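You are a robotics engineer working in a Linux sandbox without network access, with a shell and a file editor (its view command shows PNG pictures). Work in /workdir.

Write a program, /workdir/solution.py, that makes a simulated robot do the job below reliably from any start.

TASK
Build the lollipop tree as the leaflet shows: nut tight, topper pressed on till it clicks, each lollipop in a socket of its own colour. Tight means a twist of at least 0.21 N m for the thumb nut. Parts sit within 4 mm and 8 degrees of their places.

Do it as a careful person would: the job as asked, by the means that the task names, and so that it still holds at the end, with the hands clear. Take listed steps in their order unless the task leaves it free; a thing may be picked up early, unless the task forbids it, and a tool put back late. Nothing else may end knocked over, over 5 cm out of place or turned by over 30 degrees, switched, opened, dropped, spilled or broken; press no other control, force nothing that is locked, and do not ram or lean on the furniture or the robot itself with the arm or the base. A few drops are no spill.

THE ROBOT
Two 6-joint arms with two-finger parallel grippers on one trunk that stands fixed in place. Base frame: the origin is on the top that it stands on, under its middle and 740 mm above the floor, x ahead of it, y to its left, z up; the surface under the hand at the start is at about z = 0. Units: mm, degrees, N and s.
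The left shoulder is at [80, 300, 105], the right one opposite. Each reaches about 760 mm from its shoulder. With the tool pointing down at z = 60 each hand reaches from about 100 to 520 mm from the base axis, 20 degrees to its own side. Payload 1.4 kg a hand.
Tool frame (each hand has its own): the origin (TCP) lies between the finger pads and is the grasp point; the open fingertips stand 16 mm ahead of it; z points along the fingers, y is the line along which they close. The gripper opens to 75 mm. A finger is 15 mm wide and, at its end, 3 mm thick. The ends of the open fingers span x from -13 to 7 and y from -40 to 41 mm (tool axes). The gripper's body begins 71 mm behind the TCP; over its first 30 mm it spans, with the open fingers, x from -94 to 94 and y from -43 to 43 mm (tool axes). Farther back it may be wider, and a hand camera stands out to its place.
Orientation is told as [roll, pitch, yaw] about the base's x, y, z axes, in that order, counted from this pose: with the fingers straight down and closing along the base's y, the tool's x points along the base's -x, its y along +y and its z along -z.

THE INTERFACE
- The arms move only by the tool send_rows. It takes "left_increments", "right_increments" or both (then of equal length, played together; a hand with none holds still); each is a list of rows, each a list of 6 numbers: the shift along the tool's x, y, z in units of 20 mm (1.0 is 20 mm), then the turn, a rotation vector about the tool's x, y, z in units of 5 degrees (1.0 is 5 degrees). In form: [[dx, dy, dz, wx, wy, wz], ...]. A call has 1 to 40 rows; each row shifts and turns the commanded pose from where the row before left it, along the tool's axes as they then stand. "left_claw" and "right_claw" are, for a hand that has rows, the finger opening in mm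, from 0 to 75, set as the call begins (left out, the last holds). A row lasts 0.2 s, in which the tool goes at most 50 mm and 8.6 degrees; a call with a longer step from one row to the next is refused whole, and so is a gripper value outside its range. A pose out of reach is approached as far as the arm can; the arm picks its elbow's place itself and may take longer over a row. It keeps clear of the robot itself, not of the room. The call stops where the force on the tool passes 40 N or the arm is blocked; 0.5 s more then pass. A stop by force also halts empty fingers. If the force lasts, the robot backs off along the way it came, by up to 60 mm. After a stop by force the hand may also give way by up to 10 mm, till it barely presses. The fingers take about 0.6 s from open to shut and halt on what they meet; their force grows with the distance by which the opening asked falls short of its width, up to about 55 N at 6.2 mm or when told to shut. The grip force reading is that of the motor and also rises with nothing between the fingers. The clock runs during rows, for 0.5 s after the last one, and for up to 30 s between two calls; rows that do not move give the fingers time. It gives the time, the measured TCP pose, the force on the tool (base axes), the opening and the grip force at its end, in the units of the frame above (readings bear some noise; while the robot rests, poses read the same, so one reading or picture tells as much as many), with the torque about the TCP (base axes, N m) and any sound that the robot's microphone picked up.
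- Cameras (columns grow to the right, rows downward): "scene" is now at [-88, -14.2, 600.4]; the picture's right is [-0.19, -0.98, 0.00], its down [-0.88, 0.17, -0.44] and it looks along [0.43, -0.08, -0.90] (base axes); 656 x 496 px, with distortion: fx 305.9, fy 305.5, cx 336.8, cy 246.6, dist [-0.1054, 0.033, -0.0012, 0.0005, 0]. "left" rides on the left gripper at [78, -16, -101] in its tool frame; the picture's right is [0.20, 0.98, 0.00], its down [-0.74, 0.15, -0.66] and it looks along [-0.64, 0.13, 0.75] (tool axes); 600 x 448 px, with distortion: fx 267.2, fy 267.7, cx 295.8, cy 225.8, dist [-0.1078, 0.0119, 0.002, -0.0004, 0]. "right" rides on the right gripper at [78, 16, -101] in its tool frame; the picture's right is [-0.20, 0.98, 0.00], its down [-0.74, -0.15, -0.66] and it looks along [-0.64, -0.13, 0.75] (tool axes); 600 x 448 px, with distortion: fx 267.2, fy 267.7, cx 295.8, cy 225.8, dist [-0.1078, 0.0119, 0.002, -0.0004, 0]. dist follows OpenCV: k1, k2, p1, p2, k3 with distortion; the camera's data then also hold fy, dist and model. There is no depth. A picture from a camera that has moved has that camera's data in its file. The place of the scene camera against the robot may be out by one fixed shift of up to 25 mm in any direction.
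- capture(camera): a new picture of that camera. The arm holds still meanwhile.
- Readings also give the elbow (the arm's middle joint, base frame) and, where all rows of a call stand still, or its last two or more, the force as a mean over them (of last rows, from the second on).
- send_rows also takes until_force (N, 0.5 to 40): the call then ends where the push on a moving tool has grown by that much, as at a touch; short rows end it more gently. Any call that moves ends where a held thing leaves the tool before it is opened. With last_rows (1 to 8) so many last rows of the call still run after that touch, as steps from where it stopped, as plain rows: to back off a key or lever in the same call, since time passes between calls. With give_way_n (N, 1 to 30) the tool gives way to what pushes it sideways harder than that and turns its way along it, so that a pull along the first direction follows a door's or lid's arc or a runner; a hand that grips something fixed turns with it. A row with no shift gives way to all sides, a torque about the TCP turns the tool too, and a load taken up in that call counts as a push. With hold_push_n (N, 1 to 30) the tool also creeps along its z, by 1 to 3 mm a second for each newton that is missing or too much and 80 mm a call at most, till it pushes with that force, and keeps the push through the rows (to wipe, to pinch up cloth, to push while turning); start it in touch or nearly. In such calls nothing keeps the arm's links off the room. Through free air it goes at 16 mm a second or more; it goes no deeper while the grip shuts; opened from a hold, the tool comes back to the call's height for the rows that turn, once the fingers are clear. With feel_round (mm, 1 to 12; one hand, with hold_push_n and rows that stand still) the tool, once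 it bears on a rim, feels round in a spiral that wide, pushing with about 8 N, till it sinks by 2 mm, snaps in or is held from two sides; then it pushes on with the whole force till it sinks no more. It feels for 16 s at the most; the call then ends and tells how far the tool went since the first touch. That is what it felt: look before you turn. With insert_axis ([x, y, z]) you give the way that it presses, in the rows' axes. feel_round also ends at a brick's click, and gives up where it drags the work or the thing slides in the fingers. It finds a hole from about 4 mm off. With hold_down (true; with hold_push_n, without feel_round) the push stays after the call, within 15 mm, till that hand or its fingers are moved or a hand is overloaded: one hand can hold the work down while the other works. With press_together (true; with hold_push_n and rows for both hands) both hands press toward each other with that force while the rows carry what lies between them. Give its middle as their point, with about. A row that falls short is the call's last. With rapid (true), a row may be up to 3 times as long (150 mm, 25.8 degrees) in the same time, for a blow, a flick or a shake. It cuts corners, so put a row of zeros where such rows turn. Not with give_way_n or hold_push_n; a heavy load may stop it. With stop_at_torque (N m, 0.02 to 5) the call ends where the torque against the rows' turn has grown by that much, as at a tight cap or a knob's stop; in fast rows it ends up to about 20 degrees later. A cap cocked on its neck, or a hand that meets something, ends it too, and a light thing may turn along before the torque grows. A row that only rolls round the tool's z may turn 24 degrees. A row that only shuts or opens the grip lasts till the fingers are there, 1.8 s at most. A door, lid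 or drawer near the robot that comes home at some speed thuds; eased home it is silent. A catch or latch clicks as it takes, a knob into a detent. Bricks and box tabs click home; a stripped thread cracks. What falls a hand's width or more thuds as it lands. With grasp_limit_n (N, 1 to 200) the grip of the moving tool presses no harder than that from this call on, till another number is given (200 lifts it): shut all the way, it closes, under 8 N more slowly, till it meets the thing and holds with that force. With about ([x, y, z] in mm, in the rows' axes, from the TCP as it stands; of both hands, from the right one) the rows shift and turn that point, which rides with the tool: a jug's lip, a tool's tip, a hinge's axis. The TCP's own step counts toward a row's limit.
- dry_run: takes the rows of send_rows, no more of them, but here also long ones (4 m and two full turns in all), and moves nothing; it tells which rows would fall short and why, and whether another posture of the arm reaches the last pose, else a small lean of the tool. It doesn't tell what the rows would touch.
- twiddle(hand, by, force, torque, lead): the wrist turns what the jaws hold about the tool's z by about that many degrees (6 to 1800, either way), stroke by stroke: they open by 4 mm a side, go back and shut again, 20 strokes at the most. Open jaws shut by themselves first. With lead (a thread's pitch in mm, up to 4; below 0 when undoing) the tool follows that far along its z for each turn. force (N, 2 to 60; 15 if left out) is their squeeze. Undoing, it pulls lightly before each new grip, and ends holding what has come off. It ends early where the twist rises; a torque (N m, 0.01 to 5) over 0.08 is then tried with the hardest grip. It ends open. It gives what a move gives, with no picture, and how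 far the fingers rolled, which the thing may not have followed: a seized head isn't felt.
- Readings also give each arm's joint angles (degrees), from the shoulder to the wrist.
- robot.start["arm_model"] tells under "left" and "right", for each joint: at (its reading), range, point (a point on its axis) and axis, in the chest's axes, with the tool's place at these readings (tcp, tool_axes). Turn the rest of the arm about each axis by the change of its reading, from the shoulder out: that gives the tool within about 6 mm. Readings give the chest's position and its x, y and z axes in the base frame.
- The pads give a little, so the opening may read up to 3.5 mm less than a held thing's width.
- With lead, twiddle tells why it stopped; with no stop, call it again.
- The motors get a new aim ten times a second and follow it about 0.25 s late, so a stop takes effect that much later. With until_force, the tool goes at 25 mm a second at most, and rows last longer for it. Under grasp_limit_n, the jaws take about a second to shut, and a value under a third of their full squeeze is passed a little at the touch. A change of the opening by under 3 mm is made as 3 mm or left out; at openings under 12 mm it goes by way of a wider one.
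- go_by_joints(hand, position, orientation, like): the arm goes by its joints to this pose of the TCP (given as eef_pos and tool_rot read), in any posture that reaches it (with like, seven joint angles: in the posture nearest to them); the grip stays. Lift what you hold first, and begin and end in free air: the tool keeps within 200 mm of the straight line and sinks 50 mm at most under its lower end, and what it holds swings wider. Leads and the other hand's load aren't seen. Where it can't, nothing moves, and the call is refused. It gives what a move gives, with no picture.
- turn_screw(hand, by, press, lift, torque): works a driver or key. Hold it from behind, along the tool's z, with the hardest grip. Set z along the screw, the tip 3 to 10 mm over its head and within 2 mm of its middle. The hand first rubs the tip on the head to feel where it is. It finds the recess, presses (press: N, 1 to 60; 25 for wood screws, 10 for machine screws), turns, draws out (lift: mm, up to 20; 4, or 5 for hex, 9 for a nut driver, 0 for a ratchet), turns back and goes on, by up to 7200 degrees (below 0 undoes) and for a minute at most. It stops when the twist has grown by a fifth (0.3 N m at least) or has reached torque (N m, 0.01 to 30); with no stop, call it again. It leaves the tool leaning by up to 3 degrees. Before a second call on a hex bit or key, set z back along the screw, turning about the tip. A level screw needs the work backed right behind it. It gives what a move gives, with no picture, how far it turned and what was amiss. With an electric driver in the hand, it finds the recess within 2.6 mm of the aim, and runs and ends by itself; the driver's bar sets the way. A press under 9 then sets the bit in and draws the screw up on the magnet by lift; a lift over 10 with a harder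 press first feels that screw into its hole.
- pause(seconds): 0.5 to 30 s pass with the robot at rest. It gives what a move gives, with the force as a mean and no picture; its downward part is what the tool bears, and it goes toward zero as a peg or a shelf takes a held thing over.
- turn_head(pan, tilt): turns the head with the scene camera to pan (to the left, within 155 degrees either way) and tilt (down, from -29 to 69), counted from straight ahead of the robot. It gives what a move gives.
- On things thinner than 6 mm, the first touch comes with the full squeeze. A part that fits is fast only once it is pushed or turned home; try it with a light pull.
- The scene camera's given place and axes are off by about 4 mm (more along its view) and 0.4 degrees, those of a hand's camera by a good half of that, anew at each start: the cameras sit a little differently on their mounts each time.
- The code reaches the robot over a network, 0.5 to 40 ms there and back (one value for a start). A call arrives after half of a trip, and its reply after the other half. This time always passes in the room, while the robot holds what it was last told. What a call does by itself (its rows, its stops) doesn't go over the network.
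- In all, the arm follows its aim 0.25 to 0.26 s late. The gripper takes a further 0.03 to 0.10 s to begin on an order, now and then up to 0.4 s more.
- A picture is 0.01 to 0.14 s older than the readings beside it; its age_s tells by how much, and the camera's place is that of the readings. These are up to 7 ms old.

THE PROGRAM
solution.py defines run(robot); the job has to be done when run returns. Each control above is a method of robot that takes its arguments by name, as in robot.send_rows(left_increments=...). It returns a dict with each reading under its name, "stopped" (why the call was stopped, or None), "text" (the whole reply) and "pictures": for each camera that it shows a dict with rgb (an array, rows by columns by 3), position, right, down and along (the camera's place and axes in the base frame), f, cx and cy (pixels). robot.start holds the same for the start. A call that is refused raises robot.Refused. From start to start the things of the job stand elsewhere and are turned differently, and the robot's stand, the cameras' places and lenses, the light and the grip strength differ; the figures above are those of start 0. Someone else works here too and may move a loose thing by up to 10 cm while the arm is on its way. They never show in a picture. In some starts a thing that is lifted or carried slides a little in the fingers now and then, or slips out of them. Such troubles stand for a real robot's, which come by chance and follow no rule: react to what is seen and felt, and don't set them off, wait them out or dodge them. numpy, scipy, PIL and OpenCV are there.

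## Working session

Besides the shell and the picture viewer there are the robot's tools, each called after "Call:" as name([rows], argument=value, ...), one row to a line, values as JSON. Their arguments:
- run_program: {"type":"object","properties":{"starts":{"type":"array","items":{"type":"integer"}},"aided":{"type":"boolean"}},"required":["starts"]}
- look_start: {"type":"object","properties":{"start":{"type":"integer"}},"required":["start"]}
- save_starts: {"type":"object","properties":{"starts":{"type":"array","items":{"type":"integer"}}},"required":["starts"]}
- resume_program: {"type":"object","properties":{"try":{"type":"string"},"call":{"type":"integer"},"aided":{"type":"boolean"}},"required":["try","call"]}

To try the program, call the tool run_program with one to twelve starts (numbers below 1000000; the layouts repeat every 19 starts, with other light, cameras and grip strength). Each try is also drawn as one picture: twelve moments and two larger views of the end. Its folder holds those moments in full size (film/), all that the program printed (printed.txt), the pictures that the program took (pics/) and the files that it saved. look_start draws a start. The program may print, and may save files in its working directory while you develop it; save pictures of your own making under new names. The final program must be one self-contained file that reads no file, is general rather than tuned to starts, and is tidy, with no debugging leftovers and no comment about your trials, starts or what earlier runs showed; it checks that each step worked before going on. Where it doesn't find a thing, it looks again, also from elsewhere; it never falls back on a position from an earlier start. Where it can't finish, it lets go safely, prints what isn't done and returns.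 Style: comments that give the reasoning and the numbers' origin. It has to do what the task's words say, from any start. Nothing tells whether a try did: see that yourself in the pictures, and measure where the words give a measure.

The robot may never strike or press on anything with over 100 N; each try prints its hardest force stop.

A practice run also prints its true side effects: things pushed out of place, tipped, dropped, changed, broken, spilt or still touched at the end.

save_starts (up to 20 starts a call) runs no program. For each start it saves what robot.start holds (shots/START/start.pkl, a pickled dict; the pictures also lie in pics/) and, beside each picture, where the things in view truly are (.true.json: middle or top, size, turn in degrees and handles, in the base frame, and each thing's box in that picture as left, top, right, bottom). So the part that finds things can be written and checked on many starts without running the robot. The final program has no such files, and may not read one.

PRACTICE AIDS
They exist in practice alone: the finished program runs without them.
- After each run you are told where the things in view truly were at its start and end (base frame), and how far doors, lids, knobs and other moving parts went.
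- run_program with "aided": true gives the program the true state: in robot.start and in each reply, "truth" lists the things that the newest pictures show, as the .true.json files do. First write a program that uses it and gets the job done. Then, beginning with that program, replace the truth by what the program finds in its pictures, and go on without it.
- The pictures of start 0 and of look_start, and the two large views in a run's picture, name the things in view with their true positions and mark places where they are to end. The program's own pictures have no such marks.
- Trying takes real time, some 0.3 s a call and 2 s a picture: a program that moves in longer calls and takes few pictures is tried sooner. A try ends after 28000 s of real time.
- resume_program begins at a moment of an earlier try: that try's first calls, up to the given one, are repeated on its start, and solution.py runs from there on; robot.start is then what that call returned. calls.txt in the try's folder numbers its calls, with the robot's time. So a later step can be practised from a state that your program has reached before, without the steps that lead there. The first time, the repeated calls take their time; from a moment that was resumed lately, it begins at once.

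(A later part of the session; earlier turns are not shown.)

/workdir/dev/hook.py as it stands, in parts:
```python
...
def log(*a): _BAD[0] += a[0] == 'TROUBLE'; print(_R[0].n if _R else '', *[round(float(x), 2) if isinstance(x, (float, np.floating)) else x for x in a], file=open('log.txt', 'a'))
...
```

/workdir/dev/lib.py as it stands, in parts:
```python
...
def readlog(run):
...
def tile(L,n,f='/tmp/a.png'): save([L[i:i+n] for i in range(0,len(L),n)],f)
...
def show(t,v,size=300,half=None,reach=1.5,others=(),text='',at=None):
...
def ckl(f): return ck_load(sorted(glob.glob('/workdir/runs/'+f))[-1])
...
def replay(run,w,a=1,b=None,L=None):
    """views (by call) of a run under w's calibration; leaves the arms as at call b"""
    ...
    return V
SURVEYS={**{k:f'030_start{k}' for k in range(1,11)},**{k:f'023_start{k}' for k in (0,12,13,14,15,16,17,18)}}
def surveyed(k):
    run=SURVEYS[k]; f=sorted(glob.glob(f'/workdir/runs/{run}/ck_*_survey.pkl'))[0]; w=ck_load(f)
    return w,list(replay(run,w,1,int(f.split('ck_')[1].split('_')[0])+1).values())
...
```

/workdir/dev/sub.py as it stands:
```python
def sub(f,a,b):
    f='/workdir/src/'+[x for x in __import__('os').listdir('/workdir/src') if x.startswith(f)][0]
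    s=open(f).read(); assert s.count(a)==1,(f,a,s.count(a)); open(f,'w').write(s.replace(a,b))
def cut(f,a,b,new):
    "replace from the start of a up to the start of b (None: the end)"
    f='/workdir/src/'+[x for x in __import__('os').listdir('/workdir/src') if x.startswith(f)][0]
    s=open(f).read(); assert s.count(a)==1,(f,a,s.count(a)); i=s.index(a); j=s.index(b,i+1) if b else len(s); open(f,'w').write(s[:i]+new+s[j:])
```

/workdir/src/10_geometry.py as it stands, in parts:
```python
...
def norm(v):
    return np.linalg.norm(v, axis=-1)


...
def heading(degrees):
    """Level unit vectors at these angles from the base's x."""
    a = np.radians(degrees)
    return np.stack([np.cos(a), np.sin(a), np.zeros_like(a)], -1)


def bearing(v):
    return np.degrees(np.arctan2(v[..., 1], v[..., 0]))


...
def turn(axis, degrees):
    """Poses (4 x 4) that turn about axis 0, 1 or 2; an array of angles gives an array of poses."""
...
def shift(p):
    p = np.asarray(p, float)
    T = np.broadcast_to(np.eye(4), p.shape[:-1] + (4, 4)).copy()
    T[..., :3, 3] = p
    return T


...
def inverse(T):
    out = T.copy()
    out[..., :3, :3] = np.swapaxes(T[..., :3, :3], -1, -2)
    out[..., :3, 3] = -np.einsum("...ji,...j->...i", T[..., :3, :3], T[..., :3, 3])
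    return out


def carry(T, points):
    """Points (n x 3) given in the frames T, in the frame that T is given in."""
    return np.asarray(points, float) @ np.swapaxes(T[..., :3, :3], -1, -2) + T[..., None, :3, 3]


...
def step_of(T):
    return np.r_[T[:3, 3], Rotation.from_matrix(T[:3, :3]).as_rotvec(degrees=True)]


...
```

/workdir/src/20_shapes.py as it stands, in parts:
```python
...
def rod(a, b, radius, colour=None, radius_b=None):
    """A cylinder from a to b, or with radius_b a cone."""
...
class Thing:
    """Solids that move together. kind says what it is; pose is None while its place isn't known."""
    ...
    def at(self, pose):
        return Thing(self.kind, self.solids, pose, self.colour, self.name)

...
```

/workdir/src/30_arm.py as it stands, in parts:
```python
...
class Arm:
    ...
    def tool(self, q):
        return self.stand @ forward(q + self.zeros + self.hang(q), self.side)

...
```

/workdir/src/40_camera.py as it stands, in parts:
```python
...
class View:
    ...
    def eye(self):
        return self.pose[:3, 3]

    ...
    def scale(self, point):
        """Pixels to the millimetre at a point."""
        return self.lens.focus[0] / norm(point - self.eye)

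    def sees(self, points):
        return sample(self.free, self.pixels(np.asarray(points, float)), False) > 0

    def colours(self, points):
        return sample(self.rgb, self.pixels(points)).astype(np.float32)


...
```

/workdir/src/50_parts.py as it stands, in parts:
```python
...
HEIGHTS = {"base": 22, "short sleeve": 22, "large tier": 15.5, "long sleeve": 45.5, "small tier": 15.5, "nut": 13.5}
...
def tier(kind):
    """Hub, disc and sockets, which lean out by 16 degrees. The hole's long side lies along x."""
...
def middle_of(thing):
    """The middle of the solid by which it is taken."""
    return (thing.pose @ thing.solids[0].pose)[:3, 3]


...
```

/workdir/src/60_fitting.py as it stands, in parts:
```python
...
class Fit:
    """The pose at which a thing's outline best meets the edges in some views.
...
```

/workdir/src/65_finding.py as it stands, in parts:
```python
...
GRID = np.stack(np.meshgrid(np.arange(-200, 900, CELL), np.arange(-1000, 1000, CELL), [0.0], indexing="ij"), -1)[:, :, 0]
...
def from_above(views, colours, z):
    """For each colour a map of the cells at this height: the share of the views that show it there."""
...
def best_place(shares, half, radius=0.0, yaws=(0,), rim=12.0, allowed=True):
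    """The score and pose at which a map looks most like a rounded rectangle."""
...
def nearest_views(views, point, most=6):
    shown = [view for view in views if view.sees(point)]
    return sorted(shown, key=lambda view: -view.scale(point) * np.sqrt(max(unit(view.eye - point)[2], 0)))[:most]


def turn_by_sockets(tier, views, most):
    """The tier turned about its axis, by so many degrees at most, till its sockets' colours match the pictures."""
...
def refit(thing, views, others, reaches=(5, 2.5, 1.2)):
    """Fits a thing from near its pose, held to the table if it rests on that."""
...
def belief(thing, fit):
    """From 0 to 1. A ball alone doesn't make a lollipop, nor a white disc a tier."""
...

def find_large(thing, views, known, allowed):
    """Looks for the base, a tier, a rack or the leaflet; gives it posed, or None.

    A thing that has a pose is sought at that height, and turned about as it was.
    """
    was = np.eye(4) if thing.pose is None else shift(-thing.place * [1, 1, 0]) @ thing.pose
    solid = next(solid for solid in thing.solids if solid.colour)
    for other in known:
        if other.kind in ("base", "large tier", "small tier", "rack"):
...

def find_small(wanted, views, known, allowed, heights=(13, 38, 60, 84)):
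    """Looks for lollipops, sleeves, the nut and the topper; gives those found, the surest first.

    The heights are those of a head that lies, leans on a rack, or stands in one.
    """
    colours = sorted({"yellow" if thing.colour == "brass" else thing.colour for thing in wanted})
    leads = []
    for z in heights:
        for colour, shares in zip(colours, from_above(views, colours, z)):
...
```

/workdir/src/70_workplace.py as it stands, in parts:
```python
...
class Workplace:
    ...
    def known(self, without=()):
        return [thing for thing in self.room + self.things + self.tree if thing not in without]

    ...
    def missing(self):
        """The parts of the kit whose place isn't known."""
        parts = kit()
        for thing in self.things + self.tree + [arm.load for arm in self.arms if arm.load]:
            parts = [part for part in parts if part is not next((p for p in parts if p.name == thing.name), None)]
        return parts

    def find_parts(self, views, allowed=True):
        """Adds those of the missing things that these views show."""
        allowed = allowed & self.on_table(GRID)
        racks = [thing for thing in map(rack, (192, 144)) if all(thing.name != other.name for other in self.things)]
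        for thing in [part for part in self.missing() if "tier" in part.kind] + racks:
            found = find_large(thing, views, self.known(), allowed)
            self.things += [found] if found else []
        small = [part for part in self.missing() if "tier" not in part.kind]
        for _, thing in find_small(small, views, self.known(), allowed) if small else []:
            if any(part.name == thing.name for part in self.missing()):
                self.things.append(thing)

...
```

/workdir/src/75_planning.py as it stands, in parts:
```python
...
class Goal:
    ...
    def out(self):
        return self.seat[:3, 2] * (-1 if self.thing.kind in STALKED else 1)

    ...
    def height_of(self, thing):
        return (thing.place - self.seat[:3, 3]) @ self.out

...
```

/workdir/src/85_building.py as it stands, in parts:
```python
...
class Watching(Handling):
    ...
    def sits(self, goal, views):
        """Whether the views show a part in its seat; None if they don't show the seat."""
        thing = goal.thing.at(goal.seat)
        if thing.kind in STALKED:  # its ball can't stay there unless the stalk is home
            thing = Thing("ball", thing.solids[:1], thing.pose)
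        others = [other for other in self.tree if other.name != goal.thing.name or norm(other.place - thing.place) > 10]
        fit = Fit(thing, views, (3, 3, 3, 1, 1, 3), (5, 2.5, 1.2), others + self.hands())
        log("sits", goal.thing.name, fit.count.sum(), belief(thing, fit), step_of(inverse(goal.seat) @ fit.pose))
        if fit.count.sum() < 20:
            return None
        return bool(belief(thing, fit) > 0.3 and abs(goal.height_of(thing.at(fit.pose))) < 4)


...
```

```bash
cd /workdir; python - <<'E'
exec(open('/workdir/dev/sub.py').read())
sub('85','''abs(goal.height_of(thing.at(fit.pose))) < 4)''','''-7 < goal.height_of(thing.at(fit.pose)) < 4)''')
cut('65','def find_large(','def find_small','''def turn_by_hole(tier, views):
    """The large tier's sockets repeat every 90 degrees; the dark slot in its hub tells which turn is the true one."""
    spots = carry(tier.pose, heading(np.arange(0, 360, 90)) * 6.5 + HEIGHTS[tier.kind] * Z)  # the slot is 16 by 10
    light = sum(np.log(view.colours(spots) + 6).sum(1) * view.scale(tier.place) ** 2 for view in views if view.sees(spots).all())
    return tier.at(tier.pose @ turn(2, 90 * (tier.kind == "large tier" and np.sum(light * np.array([1, -1, 1, -1])) > 0)))


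def spot_large(thing, views, known, allowed):
    """How well the base, a tier, a rack or the leaflet shows from above, and its pose there.

    A thing that has a pose is sought at that height, and turned about as it was.
    """
    was = np.eye(4) if thing.pose is None else shift(-thing.place * [1, 1, 0]) @ thing.pose
    solid = next(solid for solid in thing.solids if solid.colour)
    for other in known:
        if other.kind in ("base", "large tier", "small tier", "rack"):
            allowed = allowed & (norm((GRID - other.place)[..., :2]) > 70)
    if thing.kind == "leaflet":
        # Its front edge is the line where white begins; further back its image spreads out.
        white = from_above(views, ["white"], 0)[0]
        rising = np.maximum(white - np.roll(ndimage.maximum_filter1d(white, 3, axis=0), 4, axis=0), 0)
        score, pose = best_place(rising, (6, solid.half[1]), yaws=range(-20, 21, 2), allowed=allowed)
        return score, pose @ shift((-5, 0, 0))
    shares = from_above(views, [thing.colour], was[2, 3] + 2 * solid.half[2])[0]
    yaws = range(0, 180, 6) if thing.kind == "rack" else [0]
    score, pose = best_place(shares, solid.half[:2], solid.radius, yaws, allowed=allowed)
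    return score, pose @ was


def find_large(thing, views, known, allowed):
    """Looks for the base, a tier, a rack or the leaflet; gives it posed, or None."""
    score, pose = spot_large(thing, views, known, allowed)
    if score < 0.2:
        return None
    most, thing = 90 if thing.pose is None else 44, thing.at(pose)
    views = nearest_views(views, thing.place + 10 * Z, 8)
    if "tier" in thing.kind:
        thing = turn_by_sockets(thing, views, most)
    fit = refit(thing, views, known, (8, 4, 2))
    if belief(thing, fit) > 0.3:
        return thing.at(fit.pose)
    return thing if score > 0.3 else None  # before the cameras are calibrated, only the map agrees


''')
sub('70','''        for thing in [part for part in self.missing() if "tier" in part.kind] + racks:
            found = find_large(thing, views, self.known(), allowed)
            self.things += [found] if found else []
''','''        for thing in [part for part in self.missing() if "tier" in part.kind]:
            found = find_large(thing, views, self.known(), allowed)
            self.things += [turn_by_hole(found, nearest_views(views, found.place, 4))] if found else []
        # Either rack may pass for the other, so the better match goes first.
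        for thing in sorted(racks, key=lambda thing: -spot_large(thing, views, self.known(), allowed)[0]):
            found = find_large(thing, views, self.known(), allowed)
            self.things += [found] if found else []
''')
E
cat > /tmp/t1.py <<'E'
exec(open('/workdir/dev/lib.py').read())
ims=[]
for k in SURVEYS:
    w,V=surveyed(k); L=readlog(SURVEYS[k]); T=[t for n,kw,r in L[:70] for t in (r.get('truth') or []) if t['name']=='large tier']
    t=[t for t in w.things if t.kind=='large tier'][0]; nv=nearest_views(V,t.place,4)
    spots = carry(t.pose, heading(np.arange(0, 360, 90)) * 6.5 + 15.5 * Z)
    per=[(np.log(v.colours(spots)+6).sum(1)@[1,-1,1,-1]/6).round(2) for v in nv]
    t2=turn_by_hole(t,nv)
    print(k,per,[round(v.scale(t.place),2) for v in nv],'was',round((bearing(t.pose[:3,0])-T[0]['yaw'])%180) if T else None,'now',round((bearing(t2.pose[:3,0])-T[0]['yaw'])%180) if T else None)
E
time python /tmp/t1.py
```

```text
1 [np.float64(-1.1), np.float64(-1.26), np.float64(-1.04), np.float64(-1.25)] [np.float64(0.84), np.float64(0.77), np.float64(0.78), np.float64(0.76)] was 179 now 179
2 [np.float64(-1.35), np.float64(-1.44), np.float64(-1.06), np.float64(-1.33)] [np.float64(0.83), np.float64(0.79), np.float64(0.77), np.float64(0.74)] was 180 now 180
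3 [np.float64(-0.92), np.float64(-0.89), np.float64(-0.77), np.float64(-0.91)] [np.float64(0.89), np.float64(0.79), np.float64(0.68), np.float64(0.65)] was 0 now 0
4 [np.float64(-0.85), np.float64(-0.77), np.float64(-0.76), np.float64(-0.82)] [np.float64(0.82), np.float64(0.73), np.float64(0.76), np.float64(0.75)] was 0 now 0
5 [np.float64(1.5), np.float64(1.65), np.float64(1.09), np.float64(1.44)] [np.float64(0.8), np.float64(0.78), np.float64(0.79), np.float64(0.76)] was 91 now 1
6 [np.float64(-0.9), np.float64(-0.98), np.float64(-1.04), np.float64(-0.96)] [np.float64(0.84), np.float64(0.79), np.float64(0.75), np.float64(0.78)] was 1 now 1
7 [np.float64(-1.03), np.float64(-0.91), np.float64(-0.95), np.float64(-1.09)] [np.float64(0.81), np.float64(0.76), np.float64(0.72), np.float64(0.66)] was 1 now 1
8 [np.float64(-1.39), np.float64(-1.23), np.float64(-1.3), np.float64(-1.68)] [np.float64(0.94), np.float64(0.92), np.float64(0.82), np.float64(0.74)] was 1 now 1
9 [np.float64(-1.04), np.float64(-1.15), np.float64(-1.27), np.float64(-1.22)] [np.float64(0.82), np.float64(0.77), np.float64(0.7), np.float64(0.66)] was 1 now 1
10 [np.float64(-1.1), np.float64(-1.39), np.float64(-0.88), np.float64(-1.25)] [np.float64(0.84), np.float64(0.8), np.float64(0.8), np.float64(0.78)] was 0 now 0
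0 [np.float64(-1.28), np.float64(-1.17), np.float64(-1.36), np.float64(-1.33)] [np.float64(0.85), np.float64(0.82), np.float64(0.77), np.float64(0.72)] was 180 now 180
12 [np.float64(1.55), np.float64(1.19), np.float64(1.36), np.float64(1.57)] [np.float64(0.83), np.float64(0.84), np.float64(0.82), np.float64(0.81)] was 91 now 1
13 [np.float64(-1.34), np.float64(-1.28), np.float64(-1.67), np.float64(-0.91)] [np.float64(0.75), np.float64(0.67), np.float64(0.65), np.float64(0.66)] was 1 now 1
14 [np.float64(-0.93), np.float64(-0.99), np.float64(-0.79), np.float64(-1.06)] [np.float64(0.83), np.float64(0.79), np.float64(0.78), np.float64(0.78)] was 2 now 2
15 [np.float64(-1.53), np.float64(-1.35), np.float64(-1.21), np.float64(-1.62)] [np.float64(0.9), np.float64(0.79), np.float64(0.76), np.float64(0.76)] was 0 now 0
16 [np.float64(-1.18), np.float64(-1.4), np.float64(-1.43), np.float64(-1.4)] [np.float64(0.84), np.float64(0.82), np.float64(0.75), np.float64(0.7)] was 180 now 180
17 [np.float64(-1.15), np.float64(-1.31), np.float64(-1.31), np.float64(-0.92)] [np.float64(0.83), np.float64(0.79), np.float64(0.77), np.float64(0.74)] was 0 now 0
18 [np.float64(1.0), np.float64(1.25), np.float64(1.14), np.float64(0.91)] [np.float64(0.81), np.float64(0.78), np.float64(0.77), np.float64(0.76)] was 90 now 0
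real	0m8.875s
user	0m8.585s
sys	0m0.308s
```

```bash
cd /workdir; for k in 1 2 3 4 6 8 9; do echo == $k; grep -A12 -m1 "seen nut" runs/030_start$k/log.txt | cut -c1-170; done
```

```text
== 1
176 seen nut 0.92 [-0.4 -0.   0.1]
182 shut 29.8 51.1 [-0.6  6.5 -1.7 -2.   0.3 -1.4] [-3.4  2.   9.3]
184 held 0.78 [-1.9  0.3  0.8] [-0.4 -0.4  0.1] 29.8
184 bring nut right 20.0 0.0 167.17
185 TROUBLE the nut slipped out of the fingers ['fit', 'slip_on', 'bring', 'reach', 'travel', 'go', 'sweep', 'play']
196 tree 0.59 [-1.  -0.2 -0.8  0.2  0.1  0.1]
196 tier 0.59 [ 0.  -0.  -0.7  0.2  0.1 -0. ]
196 tier 0.73 [ 0.1 -0.1 -0.7  0.1 -0.1  1.1]
206 seen nut 0.69 [ 0.2 -0.2  0.6]
211 shut 31.0 50.6 [ 0.7  0.6 -0.  -0.1  0.2 -0.2] [ 0.2 -0.5 -0.2]
213 held 0.72 [ 1.3 -0.2 -1.2] [-0.1 -0.5  0.3] 29.8
213 bring nut right 20.0 0.0 159.37
217 held 0.78 [-1.6 -0.4  2.5] [ 1.2 -4.4  0.9] 29.8
== 2
199 seen nut 0.88 [-0.1 -0.1  0.7]
204 shut 31.5 52.0 [-0.5  0.1 -0.8  0.2  0.1  0.1] [ 3.6 -4.8  0.3]
206 held 0.78 [-1.9  0.1  1.9] [-0.2 -0.1 -0.3] 31.5
206 bring nut left 20.0 0.0 167.79
212 held 0.54 [-2.6 -0.5  0.6] [ 0.4 -1.5  0.1] 31.5
212 guide 285 0.87 [-0.2 -0.3 -0.4]
216 lower 15.49 0 [ 0.2 -0.6  2.5  0.4  0.1  0.1] [0.9 0.6 0. ]
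217 lower 0.0 0 [ 0.6 -1.6 -0.   0.2  0.1  0.1] [ 0.5 -0.5 -0.3]
221 sits nut 58 0.66 [ 0.1 -0.7 -3.3 -0.3 -0.1  0.3]
221 ck_221_nut.pkl clock 428 real 893
221 screw 16 left 150.0
229 stroke 0.88 5.99 31.2 0.05
239 stroke 0.86 5.57 29.8 0.07
== 3
186 seen nut 0.69 [ 1.2 -0.3  0.1]
192 shut 29.6 49.6 [-0.2  1.3  1.6 -0.3  0.3 -0.1] [ 1.9 -1.6  0.9]
194 held 0.95 [-2.8  0.3 -0.1] [ 0.4 -0.7  0. ] 29.6
194 bring nut left 19.65 0.0 166.98
198 held 0.56 [-1.9 -0.4  2.5] [ 0.8 -3.4  1.1] 29.6
198 guide 308 0.84 [ 0.3 -0.1  0.1]
203 lower 15.52 0 [ 0.6 -0.3  4.1 -0.5 -0.3  0. ] [ 1.8 -0.8  2.7]
204 lower 15.52 1.5 [ 0.7 -1.5  4.  -1.1  0.1 -0.2] [ 2.  -0.8  1.1]
205 lower 15.52 4 [ 1.3 -2.2  4.2 -1.3 -0.3 -0.2] [ 0.2 -0.3  2.1]
206 bring nut left 20.0 0.0 163.49
210 held 0.53 [-1.5  0.4  1.6] [ 0.3 -1.7  0.2] 29.6
210 guide 306 0.83 [ 0.  -0.3  0. ]
215 lower 15.52 0 [-0.4 -0.1  2.3 -0.2 -0.2  0.1] [ 2.5 -0.5  2.3]
== 4
206 seen nut 0.7 [ 0.4 -0.7  0. ]
212 shut 31.6 55.1 [ 0.2 -0.5  0.5  0.   0.3  0.2] [1.9 0.1 0.5]
214 held 0.84 [-2.7 -0.5  1.7] [-0.5 -2.4 -0.7] 31.6
214 bring nut right 20.0 0.0 165.26
219 held 0.55 [-2.1 -0.2  2.3] [-0.4 -2.3  0. ] 31.6
219 guide 299 0.84 [ 0.1 -1.4 -0. ]
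224 lower 15.51 0 [ 0.2 -0.1  3.7  0.6 -0.5  0.4] [-1.8  1.6  2.8]
225 lower 15.51 1.5 [-0.3  1.5 -0.4  0.9  0.4 -0.4] [1.1 0.7 0. ]
226 lower 0.0 0 [ 0.   0.5 -0.2  0.7  0.6 -0.1] [-0.2  0.4 -0.1]
230 sits nut 60 0.72 [ 0.1  1.1 -4.2  0.3 -0.1 -0.3]
240 sits nut 191 0.84 [ 0.4 -0.4 -1.7  0.7  0.3  2.8]
240 ck_240_nut.pkl clock 463 real 916
240 screw 17 right 160.0
== 6
187 seen nut 0.89 [-0.7 -0.1 -0. ]
191 shut 31.3 55.2 [ 0.4  0.2  1.9 -0.5  0.3  0.2] [-0.4  0.9  0. ]
193 held 0.95 [-1.3 -0.3  1.8] [-0.  -1.1 -0.3] 31.3
193 bring nut left 20.0 0.0 166.6
198 held 0.49 [-0.7 -0.  -0.4] [ 0.3  0.1 -0.3] 31.3
198 guide 293 0.89 [-0.1  1.   0. ]
203 lower 15.5 0 [-0.5  0.3  5.2  0.6 -0.4  0.2] [-0.2 -1.4  3.1]
204 lower 15.5 1.5 [ 0.7 -0.5 -0.5  0.  -0.7  0.1] [ 0.3  0.3 -0.9]
205 lower 0.0 0 [ 0.6 -0.8  0.2 -0.2 -0.6  0.2] [ 0.3  0.4 -0.2]
209 sits nut 60 0.65 [ 1.7 -0.6 -4.1  0.1 -0.2 -0.3]
218 sits nut 199 0.85 [ 0.3  0.4 -1.7 -0.3  0.3 -0.5]
218 ck_218_nut.pkl clock 414 real 882
218 screw 17 left 160.0
== 8
181 seen nut 0.91 [ 0.1 -2.   0. ]
187 shut 31.4 58.5 [-0.5 -1.1 -0.4  0.3 -0.  -0.3] [-0.2 -1.1  0.4]
189 held 0.53 [-0.4 -0.2  1. ] [-0.4  0.3  0.1] 31.4
189 bring nut left 20.0 0.0 168.34
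193 held 0.39 [-0.2  0.1  0.3] [ 0.5 -0.4  0.1] 31.4
193 guide 291 0.87 [-0.4 -0.  -0.6]
198 lower 15.49 0 [-0.4  0.7 -1.3  0.5  0.1  0. ] [ 0.1 -0.3 -0.8]
199 lower 0.0 0 [-0.5  0.  -1.   0.5  0.2  0.2] [-0.4 -0.3  1. ]
203 sits nut 63 0.63 [-0.8 -0.4 -1.8 -0.2 -0.1 -0.1]
203 ck_203_nut.pkl clock 360 real 809
203 screw 16 left 150.0
209 stroke 0.88 7.33 31.4 0.05
219 stroke 0.85 6.59 29.7 0.04
== 9
182 seen nut 0.91 [-1. -1. -0.]
188 shut 31.5 57.4 [ 1.  -0.2  0.4  0.1  0.  -0. ] [1.2 1.  0.1]
190 held 0.87 [0.  0.2 1.5] [ 0.5 -2.5 -0.2] 31.5
190 bring nut left 20.0 0.0 165.47
196 held 0.57 [-2.1 -0.2  0.6] [-0.5  1.1 -0.3] 31.5
196 guide 306 0.81 [0.2 0.  0.2]
201 lower 15.5 0 [ 0.4  0.6  5.6  1.  -0.2 -0. ] [0.2 0.2 2.3]
202 lower 15.5 1.5 [ 3.2  0.6  5.8  0.8 -1.3 -0.4] [1.6 0.2 3.6]
203 lower 15.5 4 [ 2.5  0.7  5.8  1.  -1.4 -0.4] [0.  0.2 1.5]
204 bring nut left 20.0 0.0 166.61
209 held 0.52 [-1.7  1.2  2.9] [-0.1 -2.7 -0.3] 31.5
209 guide 293 0.88 [ 0.5  1.2 -0.1]
214 lower 15.5 0 [ 0.2 -1.   2.7  0.1  0.   0. ] [ 0.3 -0.2  1.1]
```

```bash
cd /workdir; cat > /tmp/t2.py <<'E'
exec(open('/workdir/dev/lib.py').read())
import re
def face(t,h=0.6): return Thing('nut',[rod((13.5-h)*Z,13.5*Z,15.9,'brass')],t.pose,'brass')
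ims=[]
for k in (1,2,3,4,6,8,9):
    run=f'030_start{k}'; lines=open(f'/workdir/runs/{run}/log.txt').read().split('\n')
    i0=[i for i,l in enumerate(lines) if 'seen nut' in l][-1]; seen=int(lines[i0].split()[0]); shut=int(lines[i0+1].split()[0])
    helds=[]
    for l in lines[i0:]:
        if 'sits nut' in l or 'TROUBLE' in l: break
        if ' held ' in l: helds.append(int(l.split()[0]))
    w=ckl(run+'/ck_*_smalltier.pkl'); L=readlog(run)
    V=replay(run,w,seen,shut+1,L); v=V[seen]; arm=v.owner; shutpose=arm.pose
    t=[t for t in w.things if t.kind=='nut'][0]
    if k==1:
        tr=[u for u in L[seen][2]['truth'] if u['name']=='thumb nut' or 'nut' in u['name']][0]; t=t.at(shift([*tr['centre'][:2],0]))
    a=refit(t,[v],(),(6,3,1.2)); b=refit(face(t),[v],(),(6,3,1.2))
    print(k,'pick hull',a.quality.round(2),a.pose[:3,3],'face',b.quality.round(2),b.pose[:3,3]-a.pose[:3,3],'tool y off',(inverse(shutpose)@a.pose)[1,3].round(1),(inverse(shutpose)@b.pose)[1,3].round(1))
    ims.append(show(face(t).at(b.pose),v,220))
    load=t.at(inverse(shutpose)@b.pose); load.pose=shift(-middle_of(load)*Y)@load.pose
    for h in helds[:3]:
        V=replay(run,w,h-2,h+1,L); v=[x for x in V.values() if x.owner is arm][-1]
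        held=load.at(v.tool@load.pose); out=[]
        for th in (held,face(held)):
            f=Fit(th,[v],(2,1,2,2,4,3),(4,2,1),(),v.tool); out+=[f.quality.round(2),(inverse(v.tool)@f.pose-load.pose)[:3,3].round(1),step_of(inverse(v.tool)@f.pose@inverse(load.pose))[3:].round(1)]
        print('   ',h,*out)
        if h in helds[:2]: ims.append(show(face(held).at(f.pose),v,220))
tile(ims,6)
E
time python /tmp/t2.py
```

```text
1 pick hull 0.92 [202.14 -13.99  -0.04] face 1.0 [-0.1  -0.05  0.01] tool y off -0.2 -0.2
    378 0.98 [ 0.  -0.2  0.8] [-0.1 -0.7 -0.1] 0.85 [ 1.8  0.7 -2.6] [  1.9 -10.5   1.2]
    383 0.5 [-4.4 -1.7  3.1] [-1.1 -0.6 -0.5] 0.9 [-0.  -0.   1.6] [ 0.2  0.6 -0. ]
    393 0.57 [-0.8  0.3  2.1] [-1.  -3.9 -0.3] 0.98 [0.4 0.2 1.4] [-0.3  1.2 -0.6]
2 pick hull 0.88 [430.8  -51.59  -0.02] face 1.0 [ 0.19  0.15 -0.08] tool y off -0.0 -0.1
    206 0.8 [-2.1  0.1  1.8] [-0.1 -0.6  0.7] 0.74 [ 1.1 -0.8 -3. ] [-2.3 -8.9 -1.5]
    212 0.57 [-3.8 -0.6  1.5] [ 0.4 -1.2  0.3] 0.98 [-2.1 -0.6 -0.1] [0.1 2.  0.1]
3 pick hull 0.0 [435.18  89.75   0.  ] face 0.0 [0. 0. 0.] tool y off -225.8 -225.8
    259 0.0 [-0. -0.  0.] [ 0.  0. -0.] 0.0 [-0. -0.  0.] [ 0.  0. -0.]
    264 0.0 [-0.  0. -0.] [-0.  0.  0.] 0.0 [-0.  0. -0.] [-0.  0.  0.]
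4 pick hull 0.7 [468.08 -77.41  -0.15] face 1.0 [ 0.12 -0.61  0.08] tool y off 0.5 0.7
    214 0.84 [-3.2 -0.6  1.6] [-0.5 -1.8 -0.9] 0.75 [ 0.2  0.4 -2.6] [ 1.6 -8.   0.6]
    219 0.51 [-3.2 -0.3  1.9] [-0.7 -3.1 -1.5] 0.95 [-1.3 -0.5  0.6] [-0.4  3.2 -0.8]
6 pick hull 0.89 [114.59  83.39  -0.09] face 0.88 [-0.09  0.04  0.03] tool y off -0.3 -0.4
    193 0.98 [-1.5 -0.3  1.9] [-0.1 -1.5 -0.4] 0.82 [ 1.1 -1.1 -1.9] [-2.6 -8.4 -1.3]
    198 0.46 [-0.7 -0.5  0. ] [ 0.  -0.2 -0.3] 0.48 [-0.9 -0.5  0.1] [ 0.2 -0.9 -0.7]
8 pick hull 0.91 [432.07 -76.7   -0.06] face 1.0 [ 0.16  0.11 -0.03] tool y off 1.2 1.1
    189 0.53 [-0.5 -0.2  1. ] [-0.5  0.5 -0.3] 0.29 [ 0.8 -0.2  0.2] [-0.1 -3.7 -0.2]
    193 0.41 [-0.1 -0.2  0.5] [ 0.1 -0.4  0.4] 0.59 [-0.2 -0.3  0.2] [ 1.4 -2.4  1. ]
9 pick hull 0.0 [302.59 -96.42   0.  ] face 0.0 [0. 0. 0.] tool y off 101.8 101.8
    323 0.0 [-0. -0.  0.] [-0.  0. -0.] 0.0 [-0. -0.  0.] [-0.  0. -0.]
    327 0.03 [ 1.1 -1.   0.1] [-0.9 -1.  -0.4] 0.03 [ 0.8 -1.1  0.1] [-1.  -0.8 -0.5]
real	0m2.711s
user	0m2.726s
sys	0m0.090s
```

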